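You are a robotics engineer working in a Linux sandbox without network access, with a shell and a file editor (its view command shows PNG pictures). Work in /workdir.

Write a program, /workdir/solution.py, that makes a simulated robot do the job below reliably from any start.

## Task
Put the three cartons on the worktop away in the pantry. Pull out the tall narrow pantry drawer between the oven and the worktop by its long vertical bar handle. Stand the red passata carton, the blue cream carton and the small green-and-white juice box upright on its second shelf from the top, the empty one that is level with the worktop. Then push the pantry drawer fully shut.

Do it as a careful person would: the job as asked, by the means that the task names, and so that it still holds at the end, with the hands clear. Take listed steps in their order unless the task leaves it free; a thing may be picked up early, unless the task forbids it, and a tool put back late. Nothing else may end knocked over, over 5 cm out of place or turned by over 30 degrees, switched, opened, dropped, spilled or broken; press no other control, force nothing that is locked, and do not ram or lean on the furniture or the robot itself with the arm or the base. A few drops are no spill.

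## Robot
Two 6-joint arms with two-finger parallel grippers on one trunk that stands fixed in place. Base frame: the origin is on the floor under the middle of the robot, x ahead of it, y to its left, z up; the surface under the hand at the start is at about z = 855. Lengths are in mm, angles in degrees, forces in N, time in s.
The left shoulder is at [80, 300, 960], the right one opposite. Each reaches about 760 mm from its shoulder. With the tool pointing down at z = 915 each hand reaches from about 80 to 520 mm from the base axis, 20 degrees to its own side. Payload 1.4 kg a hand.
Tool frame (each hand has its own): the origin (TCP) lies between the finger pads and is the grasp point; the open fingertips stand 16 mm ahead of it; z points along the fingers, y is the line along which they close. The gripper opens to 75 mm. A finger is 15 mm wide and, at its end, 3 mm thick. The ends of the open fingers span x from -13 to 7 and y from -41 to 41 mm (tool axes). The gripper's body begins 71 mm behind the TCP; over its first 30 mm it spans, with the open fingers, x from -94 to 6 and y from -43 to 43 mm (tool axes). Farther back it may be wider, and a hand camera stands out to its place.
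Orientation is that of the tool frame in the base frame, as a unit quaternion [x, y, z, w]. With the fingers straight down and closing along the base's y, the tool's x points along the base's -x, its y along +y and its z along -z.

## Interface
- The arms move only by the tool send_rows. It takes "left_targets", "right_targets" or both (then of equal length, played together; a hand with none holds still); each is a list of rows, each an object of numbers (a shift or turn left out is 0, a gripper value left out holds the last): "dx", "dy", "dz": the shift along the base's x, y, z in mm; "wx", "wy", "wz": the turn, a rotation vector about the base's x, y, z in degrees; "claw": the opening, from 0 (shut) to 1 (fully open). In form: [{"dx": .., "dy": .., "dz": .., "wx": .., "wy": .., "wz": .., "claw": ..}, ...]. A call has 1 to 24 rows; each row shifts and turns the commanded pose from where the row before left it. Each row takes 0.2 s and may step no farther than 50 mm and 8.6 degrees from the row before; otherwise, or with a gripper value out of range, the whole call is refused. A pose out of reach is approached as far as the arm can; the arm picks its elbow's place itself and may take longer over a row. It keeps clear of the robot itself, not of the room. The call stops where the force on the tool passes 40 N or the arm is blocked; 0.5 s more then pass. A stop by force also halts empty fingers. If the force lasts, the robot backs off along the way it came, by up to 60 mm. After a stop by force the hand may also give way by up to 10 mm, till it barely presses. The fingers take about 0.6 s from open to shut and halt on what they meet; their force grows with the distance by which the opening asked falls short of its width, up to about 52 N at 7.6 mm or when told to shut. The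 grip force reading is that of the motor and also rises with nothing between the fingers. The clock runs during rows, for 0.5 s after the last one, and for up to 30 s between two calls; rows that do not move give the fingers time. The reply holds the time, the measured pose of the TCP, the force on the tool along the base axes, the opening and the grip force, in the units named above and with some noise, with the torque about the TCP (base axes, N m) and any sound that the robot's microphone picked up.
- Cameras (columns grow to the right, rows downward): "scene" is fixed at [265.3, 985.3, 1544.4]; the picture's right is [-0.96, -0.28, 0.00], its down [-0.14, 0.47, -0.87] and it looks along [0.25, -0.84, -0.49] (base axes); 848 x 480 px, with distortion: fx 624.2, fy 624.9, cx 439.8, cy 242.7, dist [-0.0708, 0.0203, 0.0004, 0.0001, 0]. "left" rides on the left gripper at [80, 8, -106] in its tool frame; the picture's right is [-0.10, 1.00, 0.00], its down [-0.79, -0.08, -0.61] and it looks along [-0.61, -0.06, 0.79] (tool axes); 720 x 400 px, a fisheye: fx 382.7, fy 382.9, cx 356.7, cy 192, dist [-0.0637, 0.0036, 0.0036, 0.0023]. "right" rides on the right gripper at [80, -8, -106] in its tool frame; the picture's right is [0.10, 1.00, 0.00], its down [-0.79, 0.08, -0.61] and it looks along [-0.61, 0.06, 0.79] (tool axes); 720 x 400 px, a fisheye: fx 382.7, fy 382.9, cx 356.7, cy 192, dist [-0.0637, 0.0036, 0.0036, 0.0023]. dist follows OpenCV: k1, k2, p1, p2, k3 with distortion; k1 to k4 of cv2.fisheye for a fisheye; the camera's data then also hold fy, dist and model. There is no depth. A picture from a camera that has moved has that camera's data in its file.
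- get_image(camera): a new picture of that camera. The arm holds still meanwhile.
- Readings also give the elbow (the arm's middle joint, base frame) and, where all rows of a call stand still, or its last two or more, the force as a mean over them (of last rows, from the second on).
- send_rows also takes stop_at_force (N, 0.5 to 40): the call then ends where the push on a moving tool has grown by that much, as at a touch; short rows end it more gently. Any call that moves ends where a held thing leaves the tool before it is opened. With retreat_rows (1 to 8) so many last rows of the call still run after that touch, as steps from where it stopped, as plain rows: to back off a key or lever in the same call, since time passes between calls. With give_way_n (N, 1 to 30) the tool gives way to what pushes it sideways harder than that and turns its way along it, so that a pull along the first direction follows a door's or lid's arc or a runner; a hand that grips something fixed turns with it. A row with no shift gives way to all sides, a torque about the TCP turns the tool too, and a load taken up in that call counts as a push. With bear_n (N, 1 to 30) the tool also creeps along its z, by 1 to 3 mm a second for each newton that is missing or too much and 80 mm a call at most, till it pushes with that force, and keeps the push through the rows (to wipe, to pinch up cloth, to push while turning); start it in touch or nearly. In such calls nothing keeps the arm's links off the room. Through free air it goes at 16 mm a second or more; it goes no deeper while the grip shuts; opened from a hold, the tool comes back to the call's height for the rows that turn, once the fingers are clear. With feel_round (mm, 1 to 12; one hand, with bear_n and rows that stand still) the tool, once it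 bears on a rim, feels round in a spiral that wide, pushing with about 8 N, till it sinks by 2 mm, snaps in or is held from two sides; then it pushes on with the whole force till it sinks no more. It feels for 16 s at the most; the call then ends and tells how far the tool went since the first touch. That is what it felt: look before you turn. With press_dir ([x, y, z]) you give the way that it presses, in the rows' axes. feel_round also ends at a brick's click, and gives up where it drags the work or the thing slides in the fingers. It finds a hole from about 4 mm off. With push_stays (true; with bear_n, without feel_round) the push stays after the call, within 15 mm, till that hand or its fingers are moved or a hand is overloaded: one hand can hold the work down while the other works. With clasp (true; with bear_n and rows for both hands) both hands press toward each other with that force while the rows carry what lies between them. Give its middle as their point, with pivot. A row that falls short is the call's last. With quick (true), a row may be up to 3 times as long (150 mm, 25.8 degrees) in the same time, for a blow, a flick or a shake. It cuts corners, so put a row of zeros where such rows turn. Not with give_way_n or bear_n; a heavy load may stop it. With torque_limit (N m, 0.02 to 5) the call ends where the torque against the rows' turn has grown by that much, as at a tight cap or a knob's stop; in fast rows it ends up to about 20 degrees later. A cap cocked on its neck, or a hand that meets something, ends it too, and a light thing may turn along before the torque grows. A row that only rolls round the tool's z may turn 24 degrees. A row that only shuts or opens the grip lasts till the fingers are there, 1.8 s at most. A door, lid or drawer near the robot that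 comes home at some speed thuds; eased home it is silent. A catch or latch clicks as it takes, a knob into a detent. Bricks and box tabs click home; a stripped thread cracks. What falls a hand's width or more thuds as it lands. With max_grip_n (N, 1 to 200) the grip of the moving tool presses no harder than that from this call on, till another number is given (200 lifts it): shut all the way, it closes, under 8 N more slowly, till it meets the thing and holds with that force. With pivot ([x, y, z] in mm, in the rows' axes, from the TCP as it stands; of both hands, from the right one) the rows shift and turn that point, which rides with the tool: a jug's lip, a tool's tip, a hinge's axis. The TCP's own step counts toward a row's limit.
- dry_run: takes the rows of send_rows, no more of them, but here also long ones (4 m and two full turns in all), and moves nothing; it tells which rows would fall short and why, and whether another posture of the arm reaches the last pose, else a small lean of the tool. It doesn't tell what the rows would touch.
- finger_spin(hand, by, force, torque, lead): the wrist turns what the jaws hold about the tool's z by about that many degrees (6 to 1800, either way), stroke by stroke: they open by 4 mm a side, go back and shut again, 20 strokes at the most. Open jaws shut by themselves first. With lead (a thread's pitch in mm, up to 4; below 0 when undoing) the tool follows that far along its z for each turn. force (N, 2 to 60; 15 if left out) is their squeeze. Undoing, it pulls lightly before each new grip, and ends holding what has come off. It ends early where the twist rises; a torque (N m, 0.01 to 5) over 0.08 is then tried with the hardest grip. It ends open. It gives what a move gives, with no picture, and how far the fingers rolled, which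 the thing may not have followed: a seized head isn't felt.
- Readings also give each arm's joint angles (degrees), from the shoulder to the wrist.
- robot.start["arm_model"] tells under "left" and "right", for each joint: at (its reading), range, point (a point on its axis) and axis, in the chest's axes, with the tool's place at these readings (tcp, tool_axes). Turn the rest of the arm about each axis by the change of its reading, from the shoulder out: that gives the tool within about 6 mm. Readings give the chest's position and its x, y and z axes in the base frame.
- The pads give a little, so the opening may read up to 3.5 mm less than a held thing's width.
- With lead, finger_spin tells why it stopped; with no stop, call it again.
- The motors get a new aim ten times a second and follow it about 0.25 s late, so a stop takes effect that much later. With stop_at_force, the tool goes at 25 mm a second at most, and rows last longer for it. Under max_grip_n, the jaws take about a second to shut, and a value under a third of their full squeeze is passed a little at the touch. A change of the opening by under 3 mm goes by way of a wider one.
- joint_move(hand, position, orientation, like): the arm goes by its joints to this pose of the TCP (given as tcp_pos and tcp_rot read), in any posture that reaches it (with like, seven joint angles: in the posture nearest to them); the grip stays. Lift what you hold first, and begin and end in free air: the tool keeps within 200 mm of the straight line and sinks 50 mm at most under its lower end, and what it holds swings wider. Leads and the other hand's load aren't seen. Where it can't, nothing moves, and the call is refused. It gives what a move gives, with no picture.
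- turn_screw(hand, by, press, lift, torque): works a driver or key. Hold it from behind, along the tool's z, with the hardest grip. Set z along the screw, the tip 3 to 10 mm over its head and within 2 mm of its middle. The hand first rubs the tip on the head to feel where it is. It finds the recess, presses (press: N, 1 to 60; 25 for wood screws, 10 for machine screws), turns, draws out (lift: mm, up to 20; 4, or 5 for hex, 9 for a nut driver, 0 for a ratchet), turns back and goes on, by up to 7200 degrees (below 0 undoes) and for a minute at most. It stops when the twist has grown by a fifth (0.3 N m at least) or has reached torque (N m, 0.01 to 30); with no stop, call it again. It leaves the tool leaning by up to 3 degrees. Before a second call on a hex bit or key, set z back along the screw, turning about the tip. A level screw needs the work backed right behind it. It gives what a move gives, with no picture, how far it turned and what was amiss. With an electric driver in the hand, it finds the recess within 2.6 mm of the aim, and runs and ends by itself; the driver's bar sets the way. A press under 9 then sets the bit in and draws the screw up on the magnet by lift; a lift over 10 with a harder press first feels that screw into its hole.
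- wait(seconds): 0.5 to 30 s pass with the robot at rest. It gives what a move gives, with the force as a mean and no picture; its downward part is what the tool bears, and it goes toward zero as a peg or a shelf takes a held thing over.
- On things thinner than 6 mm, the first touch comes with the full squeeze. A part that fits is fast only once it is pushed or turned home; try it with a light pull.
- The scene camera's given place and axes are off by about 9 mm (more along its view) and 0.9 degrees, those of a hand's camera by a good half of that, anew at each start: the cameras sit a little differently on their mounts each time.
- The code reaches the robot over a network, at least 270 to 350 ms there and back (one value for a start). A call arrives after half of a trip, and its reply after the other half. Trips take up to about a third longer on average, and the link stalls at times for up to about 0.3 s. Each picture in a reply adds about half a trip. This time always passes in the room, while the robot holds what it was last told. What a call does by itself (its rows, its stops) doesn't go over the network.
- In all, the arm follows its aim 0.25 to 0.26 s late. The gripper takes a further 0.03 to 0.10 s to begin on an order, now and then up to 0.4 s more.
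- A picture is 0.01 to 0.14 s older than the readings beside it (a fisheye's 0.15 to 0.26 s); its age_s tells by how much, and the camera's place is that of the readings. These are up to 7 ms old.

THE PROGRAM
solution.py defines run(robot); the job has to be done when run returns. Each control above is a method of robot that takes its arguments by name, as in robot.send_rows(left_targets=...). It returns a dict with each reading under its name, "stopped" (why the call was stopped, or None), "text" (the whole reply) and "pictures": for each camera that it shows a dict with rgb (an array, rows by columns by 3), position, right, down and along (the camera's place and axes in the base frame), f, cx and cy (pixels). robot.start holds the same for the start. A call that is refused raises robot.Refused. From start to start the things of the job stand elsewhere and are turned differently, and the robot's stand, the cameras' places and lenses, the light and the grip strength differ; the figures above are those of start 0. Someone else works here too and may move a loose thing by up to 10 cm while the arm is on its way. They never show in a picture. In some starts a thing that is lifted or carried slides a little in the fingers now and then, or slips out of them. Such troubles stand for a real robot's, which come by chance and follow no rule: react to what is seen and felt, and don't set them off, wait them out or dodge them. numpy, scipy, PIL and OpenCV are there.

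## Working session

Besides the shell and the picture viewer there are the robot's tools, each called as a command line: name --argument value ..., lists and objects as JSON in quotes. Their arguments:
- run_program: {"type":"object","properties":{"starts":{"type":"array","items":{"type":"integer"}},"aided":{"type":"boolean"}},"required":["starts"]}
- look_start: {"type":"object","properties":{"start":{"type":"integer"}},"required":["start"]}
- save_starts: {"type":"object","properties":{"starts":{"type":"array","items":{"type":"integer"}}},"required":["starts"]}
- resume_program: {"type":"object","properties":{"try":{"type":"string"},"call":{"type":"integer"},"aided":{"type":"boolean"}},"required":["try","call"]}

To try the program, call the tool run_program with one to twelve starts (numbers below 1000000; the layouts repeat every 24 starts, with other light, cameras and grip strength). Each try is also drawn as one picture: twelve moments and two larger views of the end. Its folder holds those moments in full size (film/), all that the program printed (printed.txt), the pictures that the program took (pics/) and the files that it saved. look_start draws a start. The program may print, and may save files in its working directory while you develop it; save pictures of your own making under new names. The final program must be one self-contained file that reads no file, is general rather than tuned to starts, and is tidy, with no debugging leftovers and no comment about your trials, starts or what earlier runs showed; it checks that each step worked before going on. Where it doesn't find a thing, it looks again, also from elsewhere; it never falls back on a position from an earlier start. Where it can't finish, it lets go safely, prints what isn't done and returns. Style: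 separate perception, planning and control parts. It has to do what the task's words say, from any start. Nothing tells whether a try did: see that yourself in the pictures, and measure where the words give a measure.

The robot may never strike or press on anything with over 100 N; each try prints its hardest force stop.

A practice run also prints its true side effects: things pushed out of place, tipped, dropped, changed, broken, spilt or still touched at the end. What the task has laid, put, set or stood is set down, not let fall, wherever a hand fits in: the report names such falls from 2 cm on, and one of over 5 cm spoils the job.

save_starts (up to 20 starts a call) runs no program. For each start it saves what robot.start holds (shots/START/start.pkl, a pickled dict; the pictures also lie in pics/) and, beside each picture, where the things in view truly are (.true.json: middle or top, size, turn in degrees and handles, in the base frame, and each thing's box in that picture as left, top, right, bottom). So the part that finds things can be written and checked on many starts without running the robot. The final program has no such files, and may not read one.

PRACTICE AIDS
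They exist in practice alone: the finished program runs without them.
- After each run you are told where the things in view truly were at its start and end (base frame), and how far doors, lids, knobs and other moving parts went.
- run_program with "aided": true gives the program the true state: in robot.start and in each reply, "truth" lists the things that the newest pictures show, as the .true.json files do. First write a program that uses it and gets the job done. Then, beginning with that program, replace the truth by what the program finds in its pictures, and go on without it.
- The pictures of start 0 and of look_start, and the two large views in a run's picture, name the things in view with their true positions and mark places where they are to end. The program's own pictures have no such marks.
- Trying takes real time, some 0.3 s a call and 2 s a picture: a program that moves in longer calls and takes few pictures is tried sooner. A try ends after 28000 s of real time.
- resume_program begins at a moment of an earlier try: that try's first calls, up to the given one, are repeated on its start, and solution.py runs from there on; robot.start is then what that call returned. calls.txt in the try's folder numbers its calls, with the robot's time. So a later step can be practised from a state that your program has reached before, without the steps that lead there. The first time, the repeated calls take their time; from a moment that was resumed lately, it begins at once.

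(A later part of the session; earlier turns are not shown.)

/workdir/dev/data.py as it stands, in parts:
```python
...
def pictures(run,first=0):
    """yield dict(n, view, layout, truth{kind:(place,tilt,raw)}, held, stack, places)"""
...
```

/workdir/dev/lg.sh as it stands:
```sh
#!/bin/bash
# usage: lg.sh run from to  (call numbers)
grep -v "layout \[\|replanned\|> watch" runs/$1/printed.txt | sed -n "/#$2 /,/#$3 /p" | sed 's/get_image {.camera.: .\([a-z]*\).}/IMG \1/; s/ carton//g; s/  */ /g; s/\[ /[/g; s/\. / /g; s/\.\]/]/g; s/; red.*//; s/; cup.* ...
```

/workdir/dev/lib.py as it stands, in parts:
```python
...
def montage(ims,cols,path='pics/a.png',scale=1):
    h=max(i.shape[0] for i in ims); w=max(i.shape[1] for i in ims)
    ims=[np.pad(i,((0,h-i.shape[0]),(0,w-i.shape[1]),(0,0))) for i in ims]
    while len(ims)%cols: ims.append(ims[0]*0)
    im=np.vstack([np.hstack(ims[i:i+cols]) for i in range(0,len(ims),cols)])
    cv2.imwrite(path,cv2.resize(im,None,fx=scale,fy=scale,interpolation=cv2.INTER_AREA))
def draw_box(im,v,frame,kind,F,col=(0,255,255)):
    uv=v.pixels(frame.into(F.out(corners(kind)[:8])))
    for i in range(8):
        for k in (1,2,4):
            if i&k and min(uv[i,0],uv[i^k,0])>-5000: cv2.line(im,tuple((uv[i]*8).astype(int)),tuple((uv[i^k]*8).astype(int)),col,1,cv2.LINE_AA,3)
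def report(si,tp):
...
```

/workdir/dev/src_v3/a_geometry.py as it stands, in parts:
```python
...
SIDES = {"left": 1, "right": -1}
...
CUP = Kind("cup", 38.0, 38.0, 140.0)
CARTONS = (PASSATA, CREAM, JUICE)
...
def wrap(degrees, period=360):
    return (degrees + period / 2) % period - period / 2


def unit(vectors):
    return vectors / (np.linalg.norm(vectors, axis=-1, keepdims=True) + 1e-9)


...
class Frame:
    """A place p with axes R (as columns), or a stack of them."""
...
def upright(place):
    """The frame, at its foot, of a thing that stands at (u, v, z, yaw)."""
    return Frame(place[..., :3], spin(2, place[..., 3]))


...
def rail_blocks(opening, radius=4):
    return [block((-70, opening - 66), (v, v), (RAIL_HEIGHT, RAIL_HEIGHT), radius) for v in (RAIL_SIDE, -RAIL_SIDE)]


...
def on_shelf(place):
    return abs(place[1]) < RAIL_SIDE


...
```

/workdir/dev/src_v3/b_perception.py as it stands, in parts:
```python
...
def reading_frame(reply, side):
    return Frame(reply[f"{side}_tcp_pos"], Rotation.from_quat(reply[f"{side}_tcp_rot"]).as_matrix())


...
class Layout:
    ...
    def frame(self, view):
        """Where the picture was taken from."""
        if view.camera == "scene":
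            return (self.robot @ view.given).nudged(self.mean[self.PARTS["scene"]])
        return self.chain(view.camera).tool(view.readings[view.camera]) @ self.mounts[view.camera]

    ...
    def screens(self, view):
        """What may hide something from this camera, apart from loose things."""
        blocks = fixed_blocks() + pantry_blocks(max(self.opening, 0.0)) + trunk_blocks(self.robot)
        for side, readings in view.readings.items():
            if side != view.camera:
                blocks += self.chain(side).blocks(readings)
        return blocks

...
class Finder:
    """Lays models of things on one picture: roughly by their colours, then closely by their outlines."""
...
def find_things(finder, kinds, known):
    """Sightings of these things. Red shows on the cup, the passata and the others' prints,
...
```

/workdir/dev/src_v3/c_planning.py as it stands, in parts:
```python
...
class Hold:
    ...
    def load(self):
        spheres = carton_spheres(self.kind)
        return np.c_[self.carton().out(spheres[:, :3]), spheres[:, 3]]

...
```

```bash
cd /workdir && dev/lg.sh 009_start30 90 140 190
```

```text
 #90 t344 r n2 at [-271.1 519.8 939 -119.5 32 ] err [-0.8 0.2 1.1] rot 0.3 F [2.9 3.3 0.3] w 54.6 56.5 
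 #91 IMG right TRUTH {op: 411.7; juice: [17 62.2 850 69 0 ]; passata: [-152 412.2 855 -79 0 ]; cream: [-272.2 516.9 855 -28 0 ]
 #92 t347 r n6 at [-270.7 519.7 938.4 -119.5 32.1] err [-5.7 -4 6 ] rot 1.7 F [-2 0.8 0.4] w 54.6 56.6 
 #93 t349 r n5 at [-271.1 519.8 974 -119.5 32 ] err [-5.1 -2.4 3.6] rot 1.2 F [-1.2 -0.2 -1.5] w 54.1 53.2 
 #94 t350 r n2 at [-271.1 519.8 974 -119.5 32 ] err [-1.4 -1.4 3.4] rot 0.6 F [-3.3 -2.1 -0.9] w 53.9 56.3 
 #95 IMG right TRUTH {op: 411.7; juice: [17 62.2 850 69 0 ]; passata: [-152 412.2 855 -79 0 ]; cream: [-272.9 511.9 854 -29 6 ]
 < hold True [cream t90 p33 h122 b-0]
 > set_aside right ([.],[.])
 #96 t355 r n9 at [-164 519.8 1012 -90 33 ] err [3.8 0.7 -0.2] rot 0.6 F [1.8 0.3 -4 ] w 53.9 56.9 
 #97 t356 r n2 at [-164 519.8 1012 -90 33 ] err [2.3 1.1 0.6] rot 0.3 F [0.6 0.9 -2.7] w 53.9 56.4 
 #98 t358 r n2 at [-164 519.8 1012 -90 33 ] err [1.3 -0.3 3.1] rot 0.3 F [2.6 1.9 -2.3] w 53.9 56.5 
 #99 t359 r n2 at [-164 519.8 1012 -90 33 ] err [0.7 0 3 ] rot 0.4 F [1.5 0.6 -1.4] w 53.9 56.4 
 > stand right 855.0
 #100 IMG right TRUTH {op: 411.7; juice: [17 62.2 850 69 0 ]; passata: [-152 412.2 855 -79 0 ]; cream: [-164 516.2 893 0 5 ]
 < hold False [cream t90 p33 h122 b-0]
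 #101 t364 r n10 at [-164.7 519.7 977 -90 33 ] err [-1.7 -1.5 -0.2] rot 0.2 F [-0.6 -1.2 2.9] w 53.9 56.0 
 #102 t366 r n6 at [-164.7 519.7 977 -90 33 ] err [-2.2 -1.2 -0.6] rot 0.4 F [-1.2 -0.2 4.7] w 53.9 56.6 
 #103 t368 r n6 at [-164.7 519.7 977 -90 33 ] err [-3 -0.8 -0.3] rot 0.4 F [2.6 1.4 1.9] w 53.9 56.0 
 > release right 855.0
 #104 t370 r n2 at [-164.7 519.7 977 -90 33 ] err [-2.3 -0.7 -1.3] rot 0.4 F [-0.1 0.2 3 ] w 74.9 0.1 
 #105 t372 r n7 at [-164.7 570 1009.7 -90 33 ] err [-2.2 0.2 -5.2] rot 0.8 F [0.5 -1.9 -2.4] w 74.9 0.0 
 #106 IMG right TRUTH {op: 411.7; juice: [17 62.2 850 69 0 ]; passata: [-152 412.2 855 -79 0 ]; cream: [-168.3 509.1 855 0 0 ]
< move_cartons cpu 34.3 False
> move_cartons
 > locate
 < locate cpu 0.0 (passata,cream)
 > next_pick (passata,cream) {0}
 < next_pick cpu 11.4 (Move(9.5 left [cream t0 p8 h84 b13]),None)
 > approach Move(9.5 left [cream t0 p8 h84 b13])
 #107 t389 r n19 at [-126 994 1120 -204.6 40 ] err [-0.4 0.1 -1 ] rot 0.8 F [-0.6 0.6 0.5] w 74.9 0.1 
 #108 t393 l n14 at [435.2 284.4 1066.8 -96.2 33.4] err [-0.1 -0.8 -0.4] rot 0.2 F [0.8 -0.1 -1.2] w 57.2 0.0 
 #109 t397 l n14 at [54.1 436.5 991.3 -141.1 24.1] err [1.4 -1.6 1.3] rot 0.4 F [5.8 -1.9 -0.6] w 57.2 0.1 
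 #110 t398 l n2 at [54.1 436.5 991.3 -141.1 24.1] err [1.6 -2.1 1.4] rot 0.6 F [-0.4 -0.7 -0.1] w 74.9 0.1 
 #111 IMG left TRUTH {op: 411.7; juice: [17 62.2 850 69 0 ]; passata: [-152 412.2 855 -79 0 ]; cream: [-168.3 509.1 855 0 0 ]}
 < note_things cpu 1.0 {cream: [-171.2 509.8 855 -185.1] m1.05 s1.00 o0.96; passata: [-155.1 408.8 855 102.8] m0.94 s0.90 o1.00
 #112 t403 l n9 at [-96.2 507.2 947.4 -183.3 8 ] err [1.4 0.8 2.8] rot 0.5 F [11.8 0.2 1.9] w 74.9 0.0 
 #113 IMG left TRUTH {op: 411.7; juice: [17 62.2 850 69 0 ]; passata: [-152 412.2 855 -79 0 ]; cream: [-168.3 509.1 855 0 0 ]
 < note_things cpu 4.4 {cream: [-167.5 501.3 855 -170.9] m0.89 s0.95 o0.84; passata: [-162.4 398.3 855 101.5] m0.67 s0.73 o0.89
 #114 t410 l n4 at [-96 512.7 947.4 -170.9 8 ] err [-0.4 -1.5 1.5] rot 0.3 F [7 -2.1 1.5] w 74.9 0.1 
 #115 IMG left TRUTH {op: 411.7; juice: [17 62.2 850 69 0 ]; passata: [-152 412.2 855 -79 0 ]; cream: [-168.3 509.1 855 0 0 ]
 < note_things cpu 4.1 {cream: [-167.6 509.7 855 -184.5] m0.98 s0.94 o0.88; passata: [-170.7 391.1 855 107.8] m0.69 s0.75 o0.86
 #116 t416 l n5 at [-95.4 504 947.4 -184.5 8 ] err [-0.9 -0.3 -1.7] rot 0.2 F [-5.7 0.9 -1.1] w 74.9 0.0 
 #117 IMG left TRUTH {op: 411.7; juice: [17 62.2 850 69 0 ]; passata: [-152 412.2 855 -79 0 ]; cream: [-168.3 509.1 855 0 0 ]
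 < note_things cpu 2.8 {cream: [-167.5 502 855 -172.9] m0.95 s0.95 o0.90; passata: [-160.3 399.9 855 99.8] m0.61 s0.75 o0.61}
 ! approach Trouble('the cream does not stand as expected')
! move_cartons Trouble('the cream does not stand as expected')
Trouble: the cream does not stand as expected.
> move_cartons
 > locate
 < locate cpu 0.0 (passata,cream)
 > next_pick (passata,cream) {1}
 < next_pick cpu 7.9 (Move(10.3 left [cream t0 p15 h73 b13]),None)
 > approach Move(10.3 left [cream t0 p15 h73 b13])
 #118 t430 l n6 at [46.5 496.8 922.8 -178.9 32.6] err [-2.6 -1.8 0.6] rot 0.5 F [-8.1 -0.5 -1.6] w 74.9 0.1 
 #119 t431 l n2 at [46.5 496.8 922.8 -178.9 32.6] err [-2.5 -1.7 0.3] rot 0.4 F [-4.8 0.2 -1.1] w 74.9 0.0 
 #120 IMG left TRUTH {op: 411.7; juice: [17 62.2 850 69 0 ]; passata: [-152 412.2 855 -79 0 ]; cream: [-168.3 509.1 855 0 0 ]}
 < note_things cpu 2.2 {cream: [-171.7 508.2 855 -176.5] m1.03 s1.00 o0.97; passata: [-153 413.4 855 98.3] m0.78 s0.72 o0.99
 #121 t436 l n7 at [-98.5 511.1 943.5 -174.8 15 ] err [0.1 -0.3 2.1] rot 0.3 F [11.6 -2.3 0.9] w 74.9 0.0 
 #122 IMG left TRUTH {op: 411.7; juice: [17 62.2 850 69 0 ]; passata: [-152 412.2 855 -79 0 ]; cream: [-168.3 509.1 855 0 0 ]
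 < note_things cpu 3.1 {cream: [-169.4 511.3 855 -186.4] m1.02 s0.98 o0.91; passata: [-157.8 398.2 855 137.6] m0.79 s0.83 o0.83
 #123 t442 l n4 at [-98.9 503.3 943.5 -186.4 15 ] err [-0.2 -0.3 -3.7] rot 0.4 F [-5.1 0.4 -0.9] w 74.9 0.0 
 #124 IMG left TRUTH {op: 411.7; juice: [17 62.2 850 69 0 ]; passata: [-152 412.2 855 -79 0 ]; cream: [-168.3 509.1 855 0 0 ]
 < note_things cpu 2.1 {cream: [-170.2 504 855 -175.1] m1.01 s0.97 o0.93; passata: [-158 402.2 855 115.8] m0.75 s0.84 o0.87}
 #125 t446 l n4 at [-99.5 510.1 943.5 -175.1 15 ] err [-0.2 -0.9 2.7] rot 0.4 F [11 -2 -0.8] w 74.9 0.0 
 #126 IMG left TRUTH {op: 411.7; juice: [17 62.2 850 69 0 ]; passata: [-152 412.2 855 -79 0 ]; cream: [-168.3 509.1 855 0 0 ]
 < note_things cpu 1.4 {cream: [-169.2 511.3 855 -186.8] m1.03 s0.97 o0.91; passata: [-163.3 397.5 855 127.1] m0.79 s0.81 o0.82
 ! approach Trouble('the cream does not stand as expected')
! move_cartons Trouble('the cream does not stand as expected')
Trouble: the cream does not stand as expected.
> move_cartons
 > locate
 < locate cpu 0.0 (passata,cream)
 > next_pick (passata,cream) {2}
 < next_pick cpu 7.5 (Move(21.0 left [passata t0 p8 h84 b18]),None)
 > approach Move(21.0 left [passata t0 p8 h84 b18])
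 #127 t458 l n6 at [-8.8 449.9 905.3 -159 15.9] err [0.4 0.6 -1 ] rot 0.3 F [-5.5 0.9 -1.3] w 74.9 0.1 
 #128 t459 l n2 at [-8.8 449.9 905.3 -159 15.9] err [0.5 0.5 -1.2] rot 0.4 F [-4.2 0.8 -1.1] w 74.9 0.1 
 #129 IMG left TRUTH {op: 411.7; juice: [17 62.2 850 69 0 ]; passata: [-152 412.2 855 -79 0 ]; cream: [-168.3 509.1 855 0 0 ]}
 < note_things cpu 2.8 {passata: [-150.2 412.3 855 100.2] m0.69 s1.00 o0.89
 ! approach Trouble('the passata does not stand as expected')
! move_cartons Trouble('the passata does not stand as expected')
Trouble: the passata does not stand as expected.
> move_cartons
 > locate
 < locate cpu 0.0 (passata,cream)
 > next_pick (passata,cream) {3}
 < next_pick cpu 16.4 (Move(18.1 right [cream t90 p26 h84 b0]),([.],[.]))
 > approach Move(18.1 right [cream t90 p26 h84 b0])
 #130 t482 l n15 at [396.6 296.6 1027.6 -105.5 29.3] err [-0.2 1.7 -0.6] rot 0.2 F [-0.7 1.4 -1.9] w 74.9 0.0 
 #131 t486 l n15 at [703.7 177.7 1120 -64.5 40 ] err [0.2 0.7 -0.2] rot 0.4 F [-1.6 1.9 -3.8] w 74.9 0.1 
 #132 t491 r n20 at [4 638.1 997.5 -82.1 45.1] err [-1 1.7 -1.6] rot 0.5 F [1.2 2.1 0 ] w 74.9 0.2 
 #133 t492 r n2 at [4 638.1 997.5 -82.1 45.1] err [-1 1.7 -1.5] rot 0.5 F [0.1 1.6 -0.8] w 74.9 0.1 
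 #134 IMG right TRUTH {op: 411.7; juice: [17 62.2 850 69 0 ]; passata: [-152 412.2 855 -79 0 ]; cream: [-168.3 509.1 855 0 0 ]}
 < note_things cpu 1.3 {cream: [-165.9 510.5 855 -180.1] m0.64 s1.00 o0.74; passata: [-152.5 410.9 855 100.3] m0.73 s0.89 o0.84}
 #135 t497 r n7 at [-163.6 582.8 974.1 -93.3 26 ] err [-0.5 0.8 -1.2] rot 0.1 F [1.5 -0.6 0.4] w 74.9 0.1 
 #136 IMG right TRUTH {op: 411.7; juice: [17 62.2 850 69 0 ]; passata: [-152 412.2 855 -79 0 ]; cream: [-168.3 509.1 855 0 0 ]
 < note_things cpu 1.7 {cream: [-167.8 510.9 855 -181.1] m0.73 s0.81 o0.85}
 < approach cpu 4.0 Move(0.7 right [cream t90 p26 h84 b0])
 > take Move(0.7 right [cream t90 p26 h84 b0])
 #137 t502 r n9 at [-168 511 939 -93 26] err [-1.6 0.7 -0.5] rot 0.3 F [3.4 3.6 0 ] w 74.9 0.2 
 #138 t504 r n2 at [-168 511 939 -93 26] err [-2.8 -0.3 0.3] rot 0.4 F [2.9 1.8 -0.6] w 54.6 57.2 
 #139 IMG right TRUTH {op: 411.7; juice: [17 62.2 850 69 0 ]; passata: [-152 412.2 855 -79 0 ]; cream: [-172.5 509.1 855 -3 0 ]
 #140 t507 r n6 at [-169 511.9 938.7 -93.2 26 ] err [-2.7 -2.6 2.5] rot 0.7 F [-2.1 0.5 -0.1] w 54.6 56.9 
```

```bash
cd /workdir && cat dev/t_see.py dev/mshow.py && cat > dev/t_lag.py <<'EOF'
# command-minus-measured at the end of each call
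from lib import *
out=[]
for run in sys.argv[1:]:
    L=pickle.load(open(f'runs/{run}/log.pkl','rb')); prev=L[0]['reply']; cmd={s:reading_frame(prev,s) for s in SIDES}
    for n,e in enumerate(L):
        r=e['reply']
        if e['name']=='send_rows':
            s='left' if 'left_targets' in e['kw'] else 'right'; rows=e['kw'][s+'_targets']; c=cmd[s]; before=c.p-reading_frame(prev,s).p
            for w in rows: c=Frame(c.p+[w.get(k,0) for k in('dx','dy','dz')],Rotation.from_rotvec([w.get(k,0) for k in('wx','wy','wz')],degrees=True).as_matrix()@c.R)
            m=reading_frame(r,s); out.append((np.linalg.norm(c.p-m.p),run,n,len(rows),before,c.p-m.p,np.degrees(Rotation.from_matrix(c.R@m.R.T).magnitude()),e['stack'][1:],r['stopped'] or ''))
            if r['stopped']: print(r['text'][:600]); print([[round(w.get(k,0),1) for k in('dx','dy','dz')] for w in rows],before)
            cmd[s]=c
        if e['name']=='wait':
            cmd[s]=Frame(m.p+[0,0,25],m.R)
        if 'left_tcp_pos' in r: prev=r
out.sort(key=lambda o:-o[0])
for o in out[:30]: print('%.1f'%o[0],*o[1:6],'%.1f'%o[6],'/'.join(o[7]),o[8][:30])
EOF
python3 dev/t_lag.py $(cd runs; ls -d 009_* 008_*)
```

```text
# t_see.py run... : accuracy of find_things on logged pictures
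from data import *
from multiprocessing import Pool
def one(run):
    out=[]
    for d in pictures(run):
        if d['held'] or d['n']==0 and d['view'].camera!='scene' or d['view'].camera=='left' and d['stack'][0]!='put_cartons_away': continue
        tp={k:t[0] for k,t in d['truth'].items() if t[0][2]>853 and t[1]<3}
        kinds=[k for k in CARTONS if k in tp]+[CUP]
        if len(kinds)<2: continue
        v=d['view']; t0=time.time(); f=Finder(v,d['layout'].frame(v),d['layout'].screens(v))
        si=find_things(f,kinds,{k:p for k,p in d['places'].items()})
        line=f"{run[-7:]} {d['n']:3d} {v.camera[0]} {time.time()-t0:3.1f}s"
        for k in CARTONS:
            if k in si and k in tp:
                s=si[k]; e=s.place-tp[k]; e[3]=wrap(e[3],180); e[2]=0; ray=tp[k][:2]-f.frame.p[:2]; r=unit(ray); l=np.array([-r[1],r[0]])
                i=[0,1,3]; m=e[i]@np.linalg.solve(s.cov[np.ix_(i,i)],e[i])
                line+=f" |{k.name[0]} d{np.linalg.norm(ray):4.0f} {e[:2]@r:3.0f}/{np.sqrt(r@s.cov[:2,:2]@r):<2.0f}{e[:2]@l:3.0f}{e[3]:4.0f}/{np.sqrt(s.cov[3,3]):<2.0f} m{s.match*100:2.0f} s{s.shown*99:2.0f} o{s.outline*99:2.0f}{'S' if s.sure else ' '}{'!' if m>12 else ' '}"
            else: line+=' |'+('-' if k in tp else ' ').ljust(37)
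        out.append(line)
    return out
if __name__=='__main__':
    with Pool(2) as p:
        for o in p.map(one,sys.argv[1:]): print('\n'.join(o))
# mshow.py run:n ... (brightened) -> pics/a.png
from data import *
ims=[]
for a in sys.argv[2:]:
    run,n=a.split(':'); run=run if 'start' in run else run.replace('_','_start'); d=next(pictures(run,int(n))); v=d['view']
    im=np.clip(255*(v.rgb[...,::-1]/255)**0.7,0,255).astype(np.uint8).copy(); cv2.putText(im,a,(5,20),0,0.7,(0,255,255),2); ims.append(cv2.resize(im,(540,300),interpolation=cv2.INTER_AREA))
montage(ims,int(sys.argv[1]))
time_s: 166.6
left_tcp_pos: [547.0, -215.9, 976.9]
left_tcp_rot: [0.243, 0.707, -0.258, 0.612]
left_contact_force: [0.1, -0.1, -0.4]
left_wrist_torque: [-0.05, -0.02, -0.01]
left_grip_width: 46.6
left_finger_force: 55.2
left_joint angles: [47.7, 53.8, 0.0, 65.4, -22.4, 95.9, 4.6]
left_elbow: [214.6, 129.4, 1113.7]
right_tcp_pos: [152.2, -591.0, 1123.9]
right_tcp_rot: [0.506, 0.753, -0.259, 0.331]
right_contact_force: [0.5, -0.2, -0.1]
right_wrist_torque: [0.01, 0.0, 0.01]
right_grip_width: 75.3
right_finger_force: 0.1
right_joint angles: [-71.7, -21.7, 0.0, 100.2, 51.8, 90.4, -3.9]
right_elbow
[[-0.7, 0.9, 22.0], [-0.1, 0.6, 8.7], [-0.1, 0.8, 12.0], [-0.1, 0.5, 8.0], [-0.0, 0.3, 4.0]] [ 4.6 -2.8 21.6]
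time_s: 237.8
left_tcp_pos: [533.6, -203.0, 971.2]
left_tcp_rot: [0.249, 0.745, -0.241, 0.57]
left_contact_force: [0.2, 0.3, -1.3]
left_wrist_torque: [-0.05, -0.03, 0.02]
left_grip_width: 46.4
left_finger_force: 54.7
left_joint angles: [47.8, 50.1, 0.0, 67.2, -13.7, 96.1, 5.9]
left_elbow: [209.4, 136.7, 1126.8]
right_tcp_pos: [152.1, -591.1, 1123.8]
right_tcp_rot: [0.507, 0.753, -0.259, 0.33]
right_contact_force: [0.4, 0.1, 0.4]
right_wrist_torque: [0.0, -0.01, -0.01]
right_grip_width: 75.3
right_finger_force: 0.0
right_joint angles: [-71.7, -21.7, 0.0, 100.2, 51.8, 90.4, -3.9]
right_elbow: [3
[[-0.4, -1.5, 7.4], [0, 0, 0]] [ 0.4 -2.  53.1]
73.1 009_start26 66 2 [ 0.4 -2.  53.1] [ 3.9 -5.2 72.8] 6.3 take stopped in row 2 (left hand): 
64.9 009_start26 45 5 [ 4.6 -2.8 21.6] [ 6.1 -2.3 64.6] 9.1 take stopped in row 5 (left hand): 
59.0 008_start4 53 6 [ -5.    6.4 -47.5] [-11.    7.6 -57.5] 8.7 deliver/stand 
53.8 009_start26 87 2 [ 0.8 -0.2 52.4] [-0.2 -0.8 53.8] 2.8 take 
53.1 009_start26 65 6 [ 1.6 -1.3 26.4] [ 0.4 -2.  53.1] 2.8 take 
52.9 008_start4 181 5 [ 2.7 -2.6 20.2] [ 1.7 -2.8 52.8] 6.3 take 
52.4 009_start26 86 6 [ 1.9 -0.1 26.4] [ 0.8 -0.2 52.4] 2.5 take 
51.9 009_start39 118 5 [ 3.  -2.3 20.8] [ 2.9 -2.4 51.7] 6.3 take 
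50.6 009_start30 215 6 [ 4.4 -1.9 18.7] [ 5.5 -1.7 50.3] 6.2 take 
48.2 009_start30 216 2 [ 5.5 -1.7 50.3] [ 4.3 -0.5 48. ] 6.1 take 
48.2 008_start4 52 10 [ -0.6   2.1 -11.9] [ -5.    6.4 -47.5] 6.5 deliver/stand 
46.5 009_start24 161 2 [ 0.5 -0.4 45.5] [-0.9  1.  46.5] 5.9 take 
45.5 009_start24 160 6 [ 2.6  2.7 21.1] [ 0.5 -0.4 45.5] 5.3 take 
45.0 008_start4 182 2 [ 1.7 -2.8 52.8] [-0.1 -1.6 45. ] 5.7 take 
44.2 009_start24 187 2 [ 2.5 -4.8 43.3] [ 2.7 -4.9 43.8] 5.8 take 
44.1 009_start31 96 6 [ 8.   1.8 19.7] [ 6.7  2.  43.5] 5.8 take 
43.7 009_start24 186 6 [ 1.7 -4.8 15. ] [ 2.5 -4.8 43.3] 5.6 take 
39.7 009_start31 97 2 [ 6.7  2.  43.5] [ 5.9  1.4 39.3] 5.6 take 
39.7 009_start47 71 2 [ 3.8  3.4 38.2] [ 3.4  3.4 39.4] 5.3 take 
38.6 008_start23 73 5 [ 4.6  1.2 14.5] [ 2.7  1.5 38.5] 5.1 take 
38.5 009_start47 70 6 [ 4.4  2.4 14.4] [ 3.8  3.4 38.2] 5.0 take 
38.4 008_start23 74 2 [ 2.7  1.5 38.5] [ 2.   1.7 38.3] 5.3 take 
37.1 009_start39 119 2 [ 2.9 -2.4 51.7] [ 0.8 -1.4 37.1] 4.8 take 
36.2 009_start26 137 6 [-1.9  3.8 12.9] [-2.2  2.  36.1] 0.2 take 
36.1 009_start47 144 6 [-1.3  0.3 -3. ] [ -6.4  -3.6 -35.3] 6.1 shelve/stand 
35.8 008_start4 157 2 [ 5.6  2.5 29.4] [ 4.   2.5 35.5] 5.1 take 
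34.6 008_start1 31 8 [ 2.  -0.2  4.5] [ 1.5 34.3  4.5] 6.5  
34.4 009_start26 191 6 [-1.8  2.2 22.8] [-2.7  3.5 34.1] 0.4 take 
34.1 009_start26 49 12 [ 0.1 -0.1 25.3] [-3.2  0.9 34. ] 0.5 resume/stand 
33.9 009_start40 104 6 [ 1.3 -4.1 10.7] [-0.1 -4.  33.6] 5.0 take 
```

```bash
cd /workdir && cat > dev/sshow.py <<'EOF'
# sshow.py cols run:n .. : sightings (yellow) and truth (green) overlays
from data import *
ims=[]
for a in sys.argv[2:]:
    run,n=a.split(':'); run=run.replace('_','_start'); d=next(pictures(run,int(n))); v=d['view']; lay=d['layout']
    f=Finder(v,lay.frame(v),lay.screens(v)+rail_blocks(lay.opening,10))
    kinds=[k for k in (*CARTONS,CUP) if not (k in d['places'] and on_shelf(d['places'][k]))]
    si=find_things(f,kinds,d['places']); im=np.clip(v.rgb[...,::-1]*1.2,0,255).astype(np.uint8).copy()
    for k,s in si.items(): draw_box(im,v,f.frame,k,upright(s.place))
    for k,(p,t,_) in d['truth'].items(): draw_box(im,v,f.frame,k,upright(p),(0,255,0))
    print(a,report(si,{k:p[0] for k,p in d['truth'].items()})); ims.append(im)
montage(ims,int(sys.argv[1]))
EOF
python3 dev/sshow.py 2 009_30:113 009_30:115 009_30:122 009_30:124
```

```text
Traceback (most recent call last):
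  File "/workdir/dev/sshow.py", line 11, in <module>
    print(a,report(si,{k:p[0] for k,p in d['truth'].items()})); ims.append(im)
            ~~~~~~^^^^^^^^^^^^^^^^^^^^^^^^^^^^^^^^^^^^^^^^^^^
  File "/workdir/dev/lib.py", line 47, in report
    out+=f' | {k.name[:4]} {e[0]:4.0f}{e[1]:4.0f}{e[3]:4.0f} sd{s.spread[:2].max():3.0f}{s.spread[3]:3.0f} m{s.match:.2f} s{s.shown:.2f} {s.pixels:5.0f}'
                                                                ^^^^^^^^
AttributeError: 'Sighting' object has no attribute 'spread'
```

```bash
cd /workdir && sed -i 's/sd{s.spread\[:2\].max():3.0f}{s.spread\[3\]:3.0f} m{s.match:.2f} s{s.shown:.2f}/sd{np.sqrt(s.cov[3,3]):3.0f} m{s.match:.2f} s{s.shown:.2f} o{s.outline:.2f}/' dev/lib.py && python3 dev/sshow.py 2 009_30:113 009_30:115 009_30:122 009_30:124
```

```text
009_30:113  | pass  -10 -14   0 sd  3 m0.67 s0.73 o0.89 14028 | crea    1  -8   9 sd  2 m0.89 s0.95 o0.84  3885 | juic ------------------------------------ | cup    1  -4   0 sd 10 m0.97 s0.40 o0.00  1955
009_30:115  | pass  -19 -21   7 sd  4 m0.69 s0.75 o0.86 11913 | crea    1   1  -4 sd  2 m0.98 s0.94 o0.88  4490 | juic ------------------------------------ | cup   -2   1   0 sd 10 m0.97 s0.94 o0.00  4633
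009_30:122  | pass   -6 -14  37 sd  4 m0.79 s0.83 o0.83 17623 | crea   -1   2  -6 sd  2 m1.02 s0.98 o0.91  4739 | juic ------------------------------------ | cup   -4   2   0 sd 10 m0.98 s0.97 o0.00  4702
009_30:124  | pass   -6 -10  15 sd  6 m0.75 s0.84 o0.87 20765 | crea   -2  -5   5 sd  2 m1.01 s0.97 o0.93  4608 | juic ------------------------------------ | cup ------------------------------------
```

View /workdir/pics/a.png

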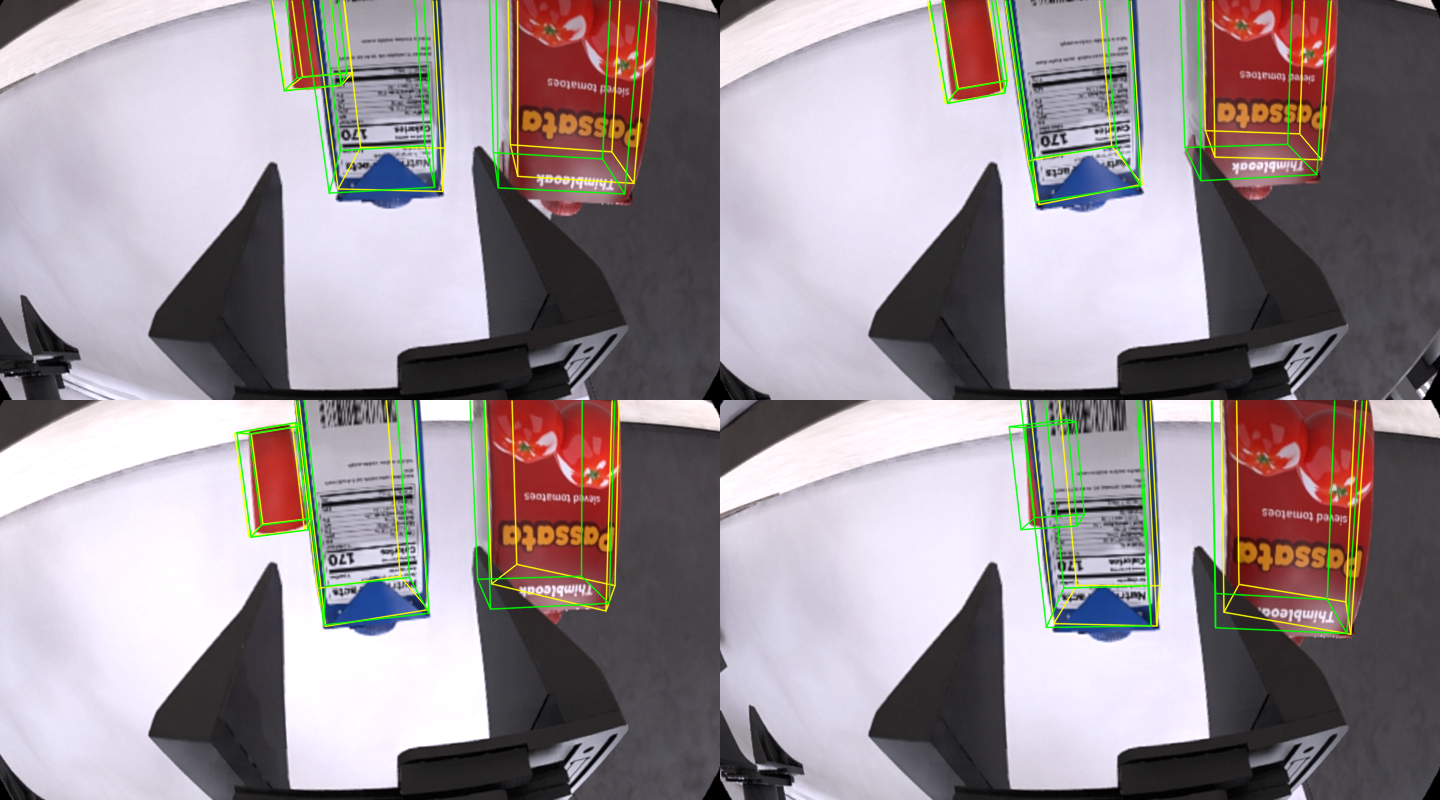

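```bash
cd /workdir && grep -A1 "get_image {'camera': 'left'}" runs/009_start30/printed.txt | grep -v "^--" | sed 's/get_image.*//; s/  */ /g' | paste - - | cut -c1-140 | head -60; cat dev/eshow.py; python3 dev/eshow.py 2 009_30:111 009_30:113 009_30:115 009_30:124
```

```text
 #4 	 > watch left [..]
 #6 	 > watch left [..]
 #8 	 > watch left [..]
 #10 	 > calibrate right ([..],[..],[..])
 #24 	 layout [ 403.5 701.6 -134.6] [ 0.1 0.8 0.1 -3. 1. 2.7 0.2 -1.1] op 0.3
 #33 	 layout [ 403.1 701.6 -134.6] [ 0.2 0.6 0.3 -3.2 1.1 2.7 0.2 -1.2] op 412.0
 #61 	 layout [ 402.7 701.5 -134.6] [ 0.1 0.6 0.2 -3. 1.3 2.7 0.2 -1.2] op 412.2
 #63 	 layout [ 402.7 701.5 -134.6] [ 0.1 0.7 0.2 -2.8 1.3 2.7 0.2 -1.2] op 412.2
 #66 	 layout [ 402.7 701.6 -134.6] [ 0.1 0.8 0.3 -2.9 1.3 2.7 0.2 -1.2] op 412.3
 #69 	 layout [ 402.7 701.6 -134.6] [ 0.1 0.9 0.3 -2.9 1.3 2.8 0.2 -1.2] op 412.3
 #71 	 layout [ 402.8 701.5 -134.6] [-0.1 0.2 0.8 -4.4 1. 3.2 0.2 -1.2] op 412.0
 #75 	 layout [ 402.8 701.7 -134.5] [-0.2 0.5 1.3 -4.3 0.9 3.2 0.2 -1.2] op 412.3
 #81 	 layout [ 402.8 701.7 -134.5] [ 0.1 0.5 1.3 -3.9 1.1 3.4 0.1 -1.2] op 412.3
 #111 	 layout [ 402.9 701.7 -134.5] [ 0. 0.3 1.1 -3.9 1. 3.3 0.1 -1.2] op 411.9
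 #113 	 layout [ 402.9 701.6 -134.5] [ 0.1 0.3 1.1 -3.6 1. 3.2 0.1 -1.2] op 411.9
 #115 	 layout [ 402.9 701.6 -134.5] [ 0.1 0.3 1.1 -3.5 1. 3.2 0.2 -1.2] op 411.9
 #117 	 layout [ 402.9 701.6 -134.5] [ 0.1 0.3 1.1 -3.4 1. 3.1 0.2 -1.2] op 411.9
 #120 	 layout [ 402.9 701.8 -134.5] [ 0.2 0.7 -0. -2.9 1.3 2.8 0.2 -1.2] op 411.8
 #122 	 layout [ 402.9 701.8 -134.5] [ 0.1 0.8 0. -2.8 1.3 2.7 0.2 -1.2] op 411.8
 #124 	 layout [ 402.9 701.8 -134.5] [ 0.1 0.9 0.1 -2.7 1.2 2.7 0.2 -1.2] op 411.8
 #126 	 layout [ 402.9 701.8 -134.5] [ 0.1 0.8 0. -2.8 1.2 2.8 0.2 -1.2] op 411.8
 #129 	 layout [ 402.9 701.7 -134.5] [-0.3 0.6 1. -4.3 1. 3.1 0.2 -1.2] op 411.8
 #155 	 layout [ 402.9 701.9 -134.5] [-0.1 1. -0.1 -3.3 1.1 2.8 0.2 -1.2] op 411.5
 #157 	 layout [ 402.9 701.9 -134.5] [-0.1 1. -0.1 -3. 1.1 2.8 0.2 -1.2] op 411.5
 #160 	 layout [ 402.9 701.9 -134.5] [-0.1 1.1 -0.1 -3. 1. 2.8 0.2 -1.2] op 411.5
 #164 	 layout [ 402.9 701.9 -134.5] [-0.1 1.1 -0. -3. 1. 2.8 0.2 -1.2] op 411.5
 #166 	 layout [ 402.9 701.9 -134.5] [-0.2 0.5 0.3 -3.4 0.9 3. 0.3 -1.2] op 411.5
 #171 	 layout [ 402.9 702. -134.5] [-0.1 0.9 0.4 -3.5 1. 2.9 0.3 -1.2] op 411.5
 #177 	 layout [ 402.9 702. -134.5] [ 0.2 0.9 0.3 -3.5 1.1 3. 0.3 -1.2] op 411.5
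 #208 	 layout [ 402.8 702. -134.5] [ 0.1 1. -0.2 -3.2 1.1 2.6 0.3 -1.2] op 411.4
 #210 	 layout [ 402.8 702. -134.5] [ 0.1 0.9 -0.2 -2.9 1.1 2.7 0.3 -1.2] op 411.4
 #213 	 layout [ 402.8 702. -134.5] [-0. 1. -0.1 -2.8 1.2 2.6 0.3 -1.2] op 411.4
 #217 	 layout [ 402.8 702. -134.5] [-0. 1.1 0. -2.7 1.3 2.7 0.3 -1.2] op 411.4
 #220 	 layout [ 402.8 702. -134.5] [-0.2 0.6 0. -3.1 0.7 2.5 0.4 -1.3] op 411.4
 #222 	 layout [ 402.9 702. -134.5] [-0.2 0.5 0. -3. 0.7 2.6 0.4 -1.3] op 411.4
 #229 	 layout [ 402.9 702. -134.5] [-0.3 1. 0.3 -3.5 1. 2.8 0.4 -1.3] op 411.4
 #235 	 layout [ 402.9 701.9 -134.5] [-0. 0.8 0.2 -3.4 0.9 2.9 0.3 -1.3] op 411.2
 #237 	 layout [ 402.8 702.3 -134.4] [-0.1 0.8 -0.1 -3.4 1.2 2.8 0.4 -1.3] op 411.4
 #247 	 layout [ 402.7 702.3 -134.4] [-0. 0.9 -0.1 -3.2 1. 2.5 0.3 -1.3] op 411.5
 #257 	 layout [ 402.5 702.3 -134.4] [-0.2 1.2 -0.1 -3.1 1.1 2.4 0.4 -1.3] op 2.9
# eshow.py cols run:n ... kitchen edges overlay + true box of cartons
from data import *
ims=[]
for a in sys.argv[2:]:
    run,n=a.split(':'); run=run if 'start' in run else run.replace('_','_start'); d=next(pictures(run,int(n))); v=d['view']
    im=np.clip(255*(v.rgb[...,::-1]/255)**0.7,0,255).astype(np.uint8).copy(); draw_edges(d['layout'],v,im); cv2.putText(im,a,(5,20),0,0.7,(0,255,255),2); ims.append(im)
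montage(ims,int(sys.argv[1]))
```

View /workdir/pics/a.png

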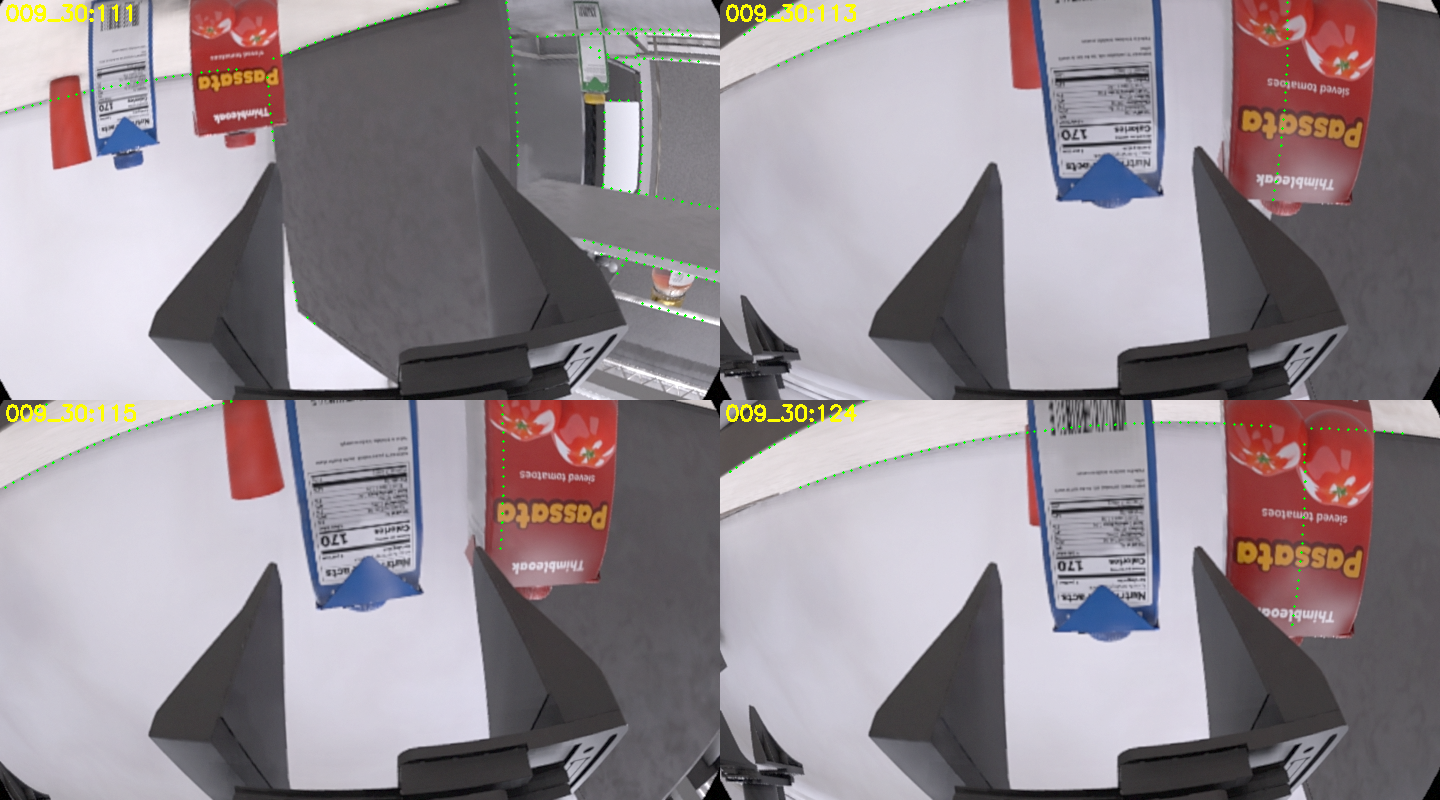

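```bash
cd /workdir && cat > dev/t_stat.py <<'EOF'
# collect sightings vs truth on logged pictures -> dev/stat.pkl
from data import *
from multiprocessing import Pool
def one(run):
    out=[]
    for d in pictures(run):
        if d['held'] or not d['stack'] or not any(s in d['stack'] for s in('approach','look_for')): continue
        v=d['view']; lay=d['layout']; f=Finder(v,lay.frame(v),lay.screens(v)+rail_blocks(lay.opening,10))
        kinds=[k for k in CARTONS if k in d['places'] and (on_shelf(d['places'][k])==('check_shelf' in d['stack']))]+[CUP]
        for k,s in find_things(f,kinds,d['places']).items():
            if k is CUP or k not in d['truth']: continue
            tp=d['truth'][k][0]; e=s.place-tp; e[3]=wrap(e[3],180); ray=tp[:2]-f.frame.p[:2]; r=unit(ray)
            head=abs(wrap(np.degrees(np.arctan2(r[1],r[0]))-tp[3],90))
            out.append((run,d['n'],k.name,v.camera,on_shelf(tp),np.linalg.norm(ray),f.frame.p[2],head,e[:2]@r,e[:2]@[-r[1],r[0]],e[3],np.sqrt(r@s.cov[:2,:2]@r),np.sqrt(s.cov[3,3]),s.match,s.shown,s.outline,s.sure))
    return out
if __name__=='__main__':
    with Pool(2) as p: R=sum(p.map(one,sys.argv[1:]),[])
    pickle.dump(R,open('dev/stat.pkl','wb'))
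EOF
time python3 dev/t_stat.py $(cd runs; ls -d 009_*) && cat > dev/t_stat2.py <<'EOF'
import pickle,numpy as np
R=pickle.load(open('dev/stat.pkl','rb')); A=np.array([r[4:] for r in R],float)
shelf,d,z,head,ea,el,ey,sa,sy,m,sh,o,sure=A.T
rms=lambda x:np.sqrt(np.mean(x**2))
for name,sel in [('shelf',shelf>0)]+[(f'd{a}-{b} head{h0}-{h1} shown{s0}-{s1}',(shelf==0)&(d>=a)&(d<b)&(head>=h0)&(head<h1)&(sh>=s0)&(sh<s1)) for a,b in((0,200),(200,330),(330,900)) for h0,h1 in((0,14),(14,46)) for s0,s1 in((0,.88),(.88,2))]:
    for su in (1,0):
        s=sel&(sure==su)
        if s.sum(): print(f'{name:38s} sure{su} n{s.sum():3d} along {rms(ea[s]):5.1f}/{rms(sa[s]):4.1f} max {abs(ea[s]).max():4.0f} lat {rms(el[s]):4.1f} max {abs(el[s]).max():3.0f} yaw {rms(ey[s]):4.1f}/{rms(sy[s]):4.1f} max {abs(ey[s]).max():3.0f}')
for r,a in zip(R,A):
    if a[-1] and (abs(a[4])>12 or abs(a[5])>8 or abs(a[6])>12): print(r[:4],np.round(a,2).tolist())
EOF
python3 dev/t_stat2.py
```

```text
shelf                                  sure1 n 29 along  19.9/ 9.8 max  104 lat  3.4 max  10 yaw  6.7/ 2.8 max  18
shelf                                  sure0 n  7 along  13.7/ 7.6 max   36 lat  5.2 max  14 yaw 34.1/ 3.9 max  89
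d0-200 head0-14 shown0-0.88            sure1 n 12 along   5.1/ 3.0 max   10 lat  2.5 max   7 yaw  6.8/ 3.3 max  15
d0-200 head0-14 shown0-0.88            sure0 n  1 along   3.5/ 5.7 max    3 lat  1.1 max   1 yaw  9.8/ 6.1 max  10
d0-200 head0-14 shown0.88-2            sure1 n 27 along   3.4/ 2.8 max    9 lat  3.1 max   8 yaw  4.8/ 3.0 max  10
d0-200 head14-46 shown0-0.88           sure1 n  3 along  12.8/ 3.0 max   16 lat  6.2 max   8 yaw  6.0/ 2.5 max  10
d0-200 head14-46 shown0-0.88           sure0 n  3 along   5.5/ 2.8 max    9 lat  1.2 max   2 yaw  0.6/ 2.1 max   1
d200-330 head0-14 shown0-0.88          sure1 n 11 along   3.0/ 3.2 max    5 lat  2.1 max   4 yaw  5.6/ 3.6 max  14
d200-330 head0-14 shown0-0.88          sure0 n  2 along   3.4/ 8.9 max    4 lat  2.3 max   3 yaw  0.3/ 4.8 max   0
d200-330 head0-14 shown0.88-2          sure1 n 34 along   4.1/ 3.6 max   14 lat  1.9 max   4 yaw  3.2/ 3.4 max   8
d200-330 head14-46 shown0-0.88         sure1 n 13 along  11.2/ 4.3 max   27 lat  4.3 max   9 yaw 13.7/ 3.3 max  37
d200-330 head14-46 shown0-0.88         sure0 n  5 along  34.0/ 6.2 max   75 lat  6.6 max  14 yaw 16.7/ 6.1 max  30
d200-330 head14-46 shown0.88-2         sure1 n 32 along   2.7/ 3.7 max    6 lat  2.5 max   8 yaw  2.8/ 2.3 max  13
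d330-900 head0-14 shown0-0.88          sure1 n  5 along  17.1/ 6.5 max   38 lat  2.8 max   6 yaw 32.6/ 4.1 max  72
d330-900 head0-14 shown0.88-2          sure1 n 23 along   3.7/ 5.0 max   13 lat  1.8 max   4 yaw  3.1/ 3.0 max   7
d330-900 head14-46 shown0-0.88         sure1 n  6 along   2.1/ 6.1 max    4 lat  1.6 max   2 yaw  1.4/ 2.5 max   2
d330-900 head14-46 shown0-0.88         sure0 n  5 along 101.3/15.9 max  160 lat  8.5 max  14 yaw 16.0/ 7.3 max  25
d330-900 head14-46 shown0.88-2         sure1 n 30 along   2.2/ 5.0 max    6 lat  1.3 max   3 yaw  1.3/ 2.4 max   3
d330-900 head14-46 shown0.88-2         sure0 n  2 along   3.7/ 8.7 max    5 lat  0.8 max   1 yaw  0.5/ 2.5 max   1
('009_start26', 214, 'juice box', 'left') [1.0, 412.07, 982.52, 17.8, 8.54, -6.59, -13.38, 6.39, 2.57, 0.75, 0.95, 0.81, 1.0]
('009_start26', 214, 'passata carton', 'left') [1.0, 470.07, 982.52, 26.13, 104.27, -2.41, -3.69, 46.13, 6.24, 0.34, 0.9, 0.94, 1.0]
('009_start30', 40, 'juice box', 'right') [0.0, 206.04, 984.55, 2.21, 5.32, 0.56, 13.8, 3.15, 2.45, 1.17, 0.87, 0.7, 1.0]
('009_start30', 63, 'passata carton', 'left') [0.0, 226.35, 898.71, 14.78, 12.18, 6.71, 18.96, 3.08, 5.39, 0.83, 0.86, 0.86, 1.0]
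('009_start30', 113, 'passata carton', 'left') [0.0, 193.3, 883.11, 16.25, 15.61, 7.64, 0.47, 3.05, 2.92, 0.67, 0.73, 0.89, 1.0]
('009_start30', 115, 'passata carton', 'left') [0.0, 204.61, 881.48, 23.45, 27.36, 6.9, 6.79, 4.11, 3.82, 0.69, 0.75, 0.86, 1.0]
('009_start30', 117, 'passata carton', 'left') [0.0, 188.57, 878.87, 14.75, 12.79, 7.57, -1.19, 2.62, 2.15, 0.61, 0.75, 0.61, 1.0]
('009_start30', 122, 'passata carton', 'left') [0.0, 206.74, 891.92, 20.79, 12.25, 8.88, 36.56, 3.71, 4.46, 0.79, 0.83, 0.83, 1.0]
('009_start30', 124, 'passata carton', 'left') [0.0, 190.3, 887.47, 12.73, 9.57, 6.81, 14.77, 2.62, 5.8, 0.75, 0.84, 0.87, 1.0]
('009_start30', 126, 'passata carton', 'left') [0.0, 203.24, 894.08, 20.7, 17.33, 6.57, 26.06, 3.03, 5.43, 0.79, 0.81, 0.82, 1.0]
('009_start31', 113, 'passata carton', 'right') [1.0, 371.3, 1016.68, 20.22, 12.69, -8.7, -16.73, 5.16, 2.17, 0.48, 0.96, 0.83, 1.0]
('009_start33', 42, 'juice box', 'right') [0.0, 197.65, 933.89, 2.01, 7.26, -1.32, -12.5, 3.91, 2.85, 1.19, 0.85, 0.87, 1.0]
('009_start33', 88, 'passata carton', 'right') [0.0, 307.39, 1093.24, 16.56, 6.09, 7.58, 12.75, 4.3, 2.1, 0.82, 1.0, 0.78, 1.0]
('009_start37', 67, 'passata carton', 'right') [0.0, 278.11, 917.63, 13.68, 14.34, 2.94, -0.37, 3.35, 2.73, 0.85, 1.0, 0.95, 1.0]
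('009_start37', 112, 'juice box', 'right') [1.0, 318.44, 948.07, 17.69, 6.52, 4.98, 13.87, 4.34, 2.24, 1.28, 0.61, 0.95, 1.0]
('009_start39', 186, 'passata carton', 'left') [1.0, 352.43, 1028.99, 20.82, 8.84, -9.79, -17.64, 4.79, 2.13, 0.5, 0.97, 0.71, 1.0]
('009_start40', 41, 'passata carton', 'right') [0.0, 339.64, 921.6, 8.63, -37.63, 0.79, 72.21, 5.67, 2.41, 0.72, 0.7, 0.79, 1.0]
('009_start40', 66, 'passata carton', 'right') [0.0, 379.59, 1092.02, 7.34, 12.61, -0.97, 2.15, 4.76, 3.93, 0.84, 1.0, 0.91, 1.0]
real	2m14.380s
user	4m17.130s
sys	0m2.738s
```

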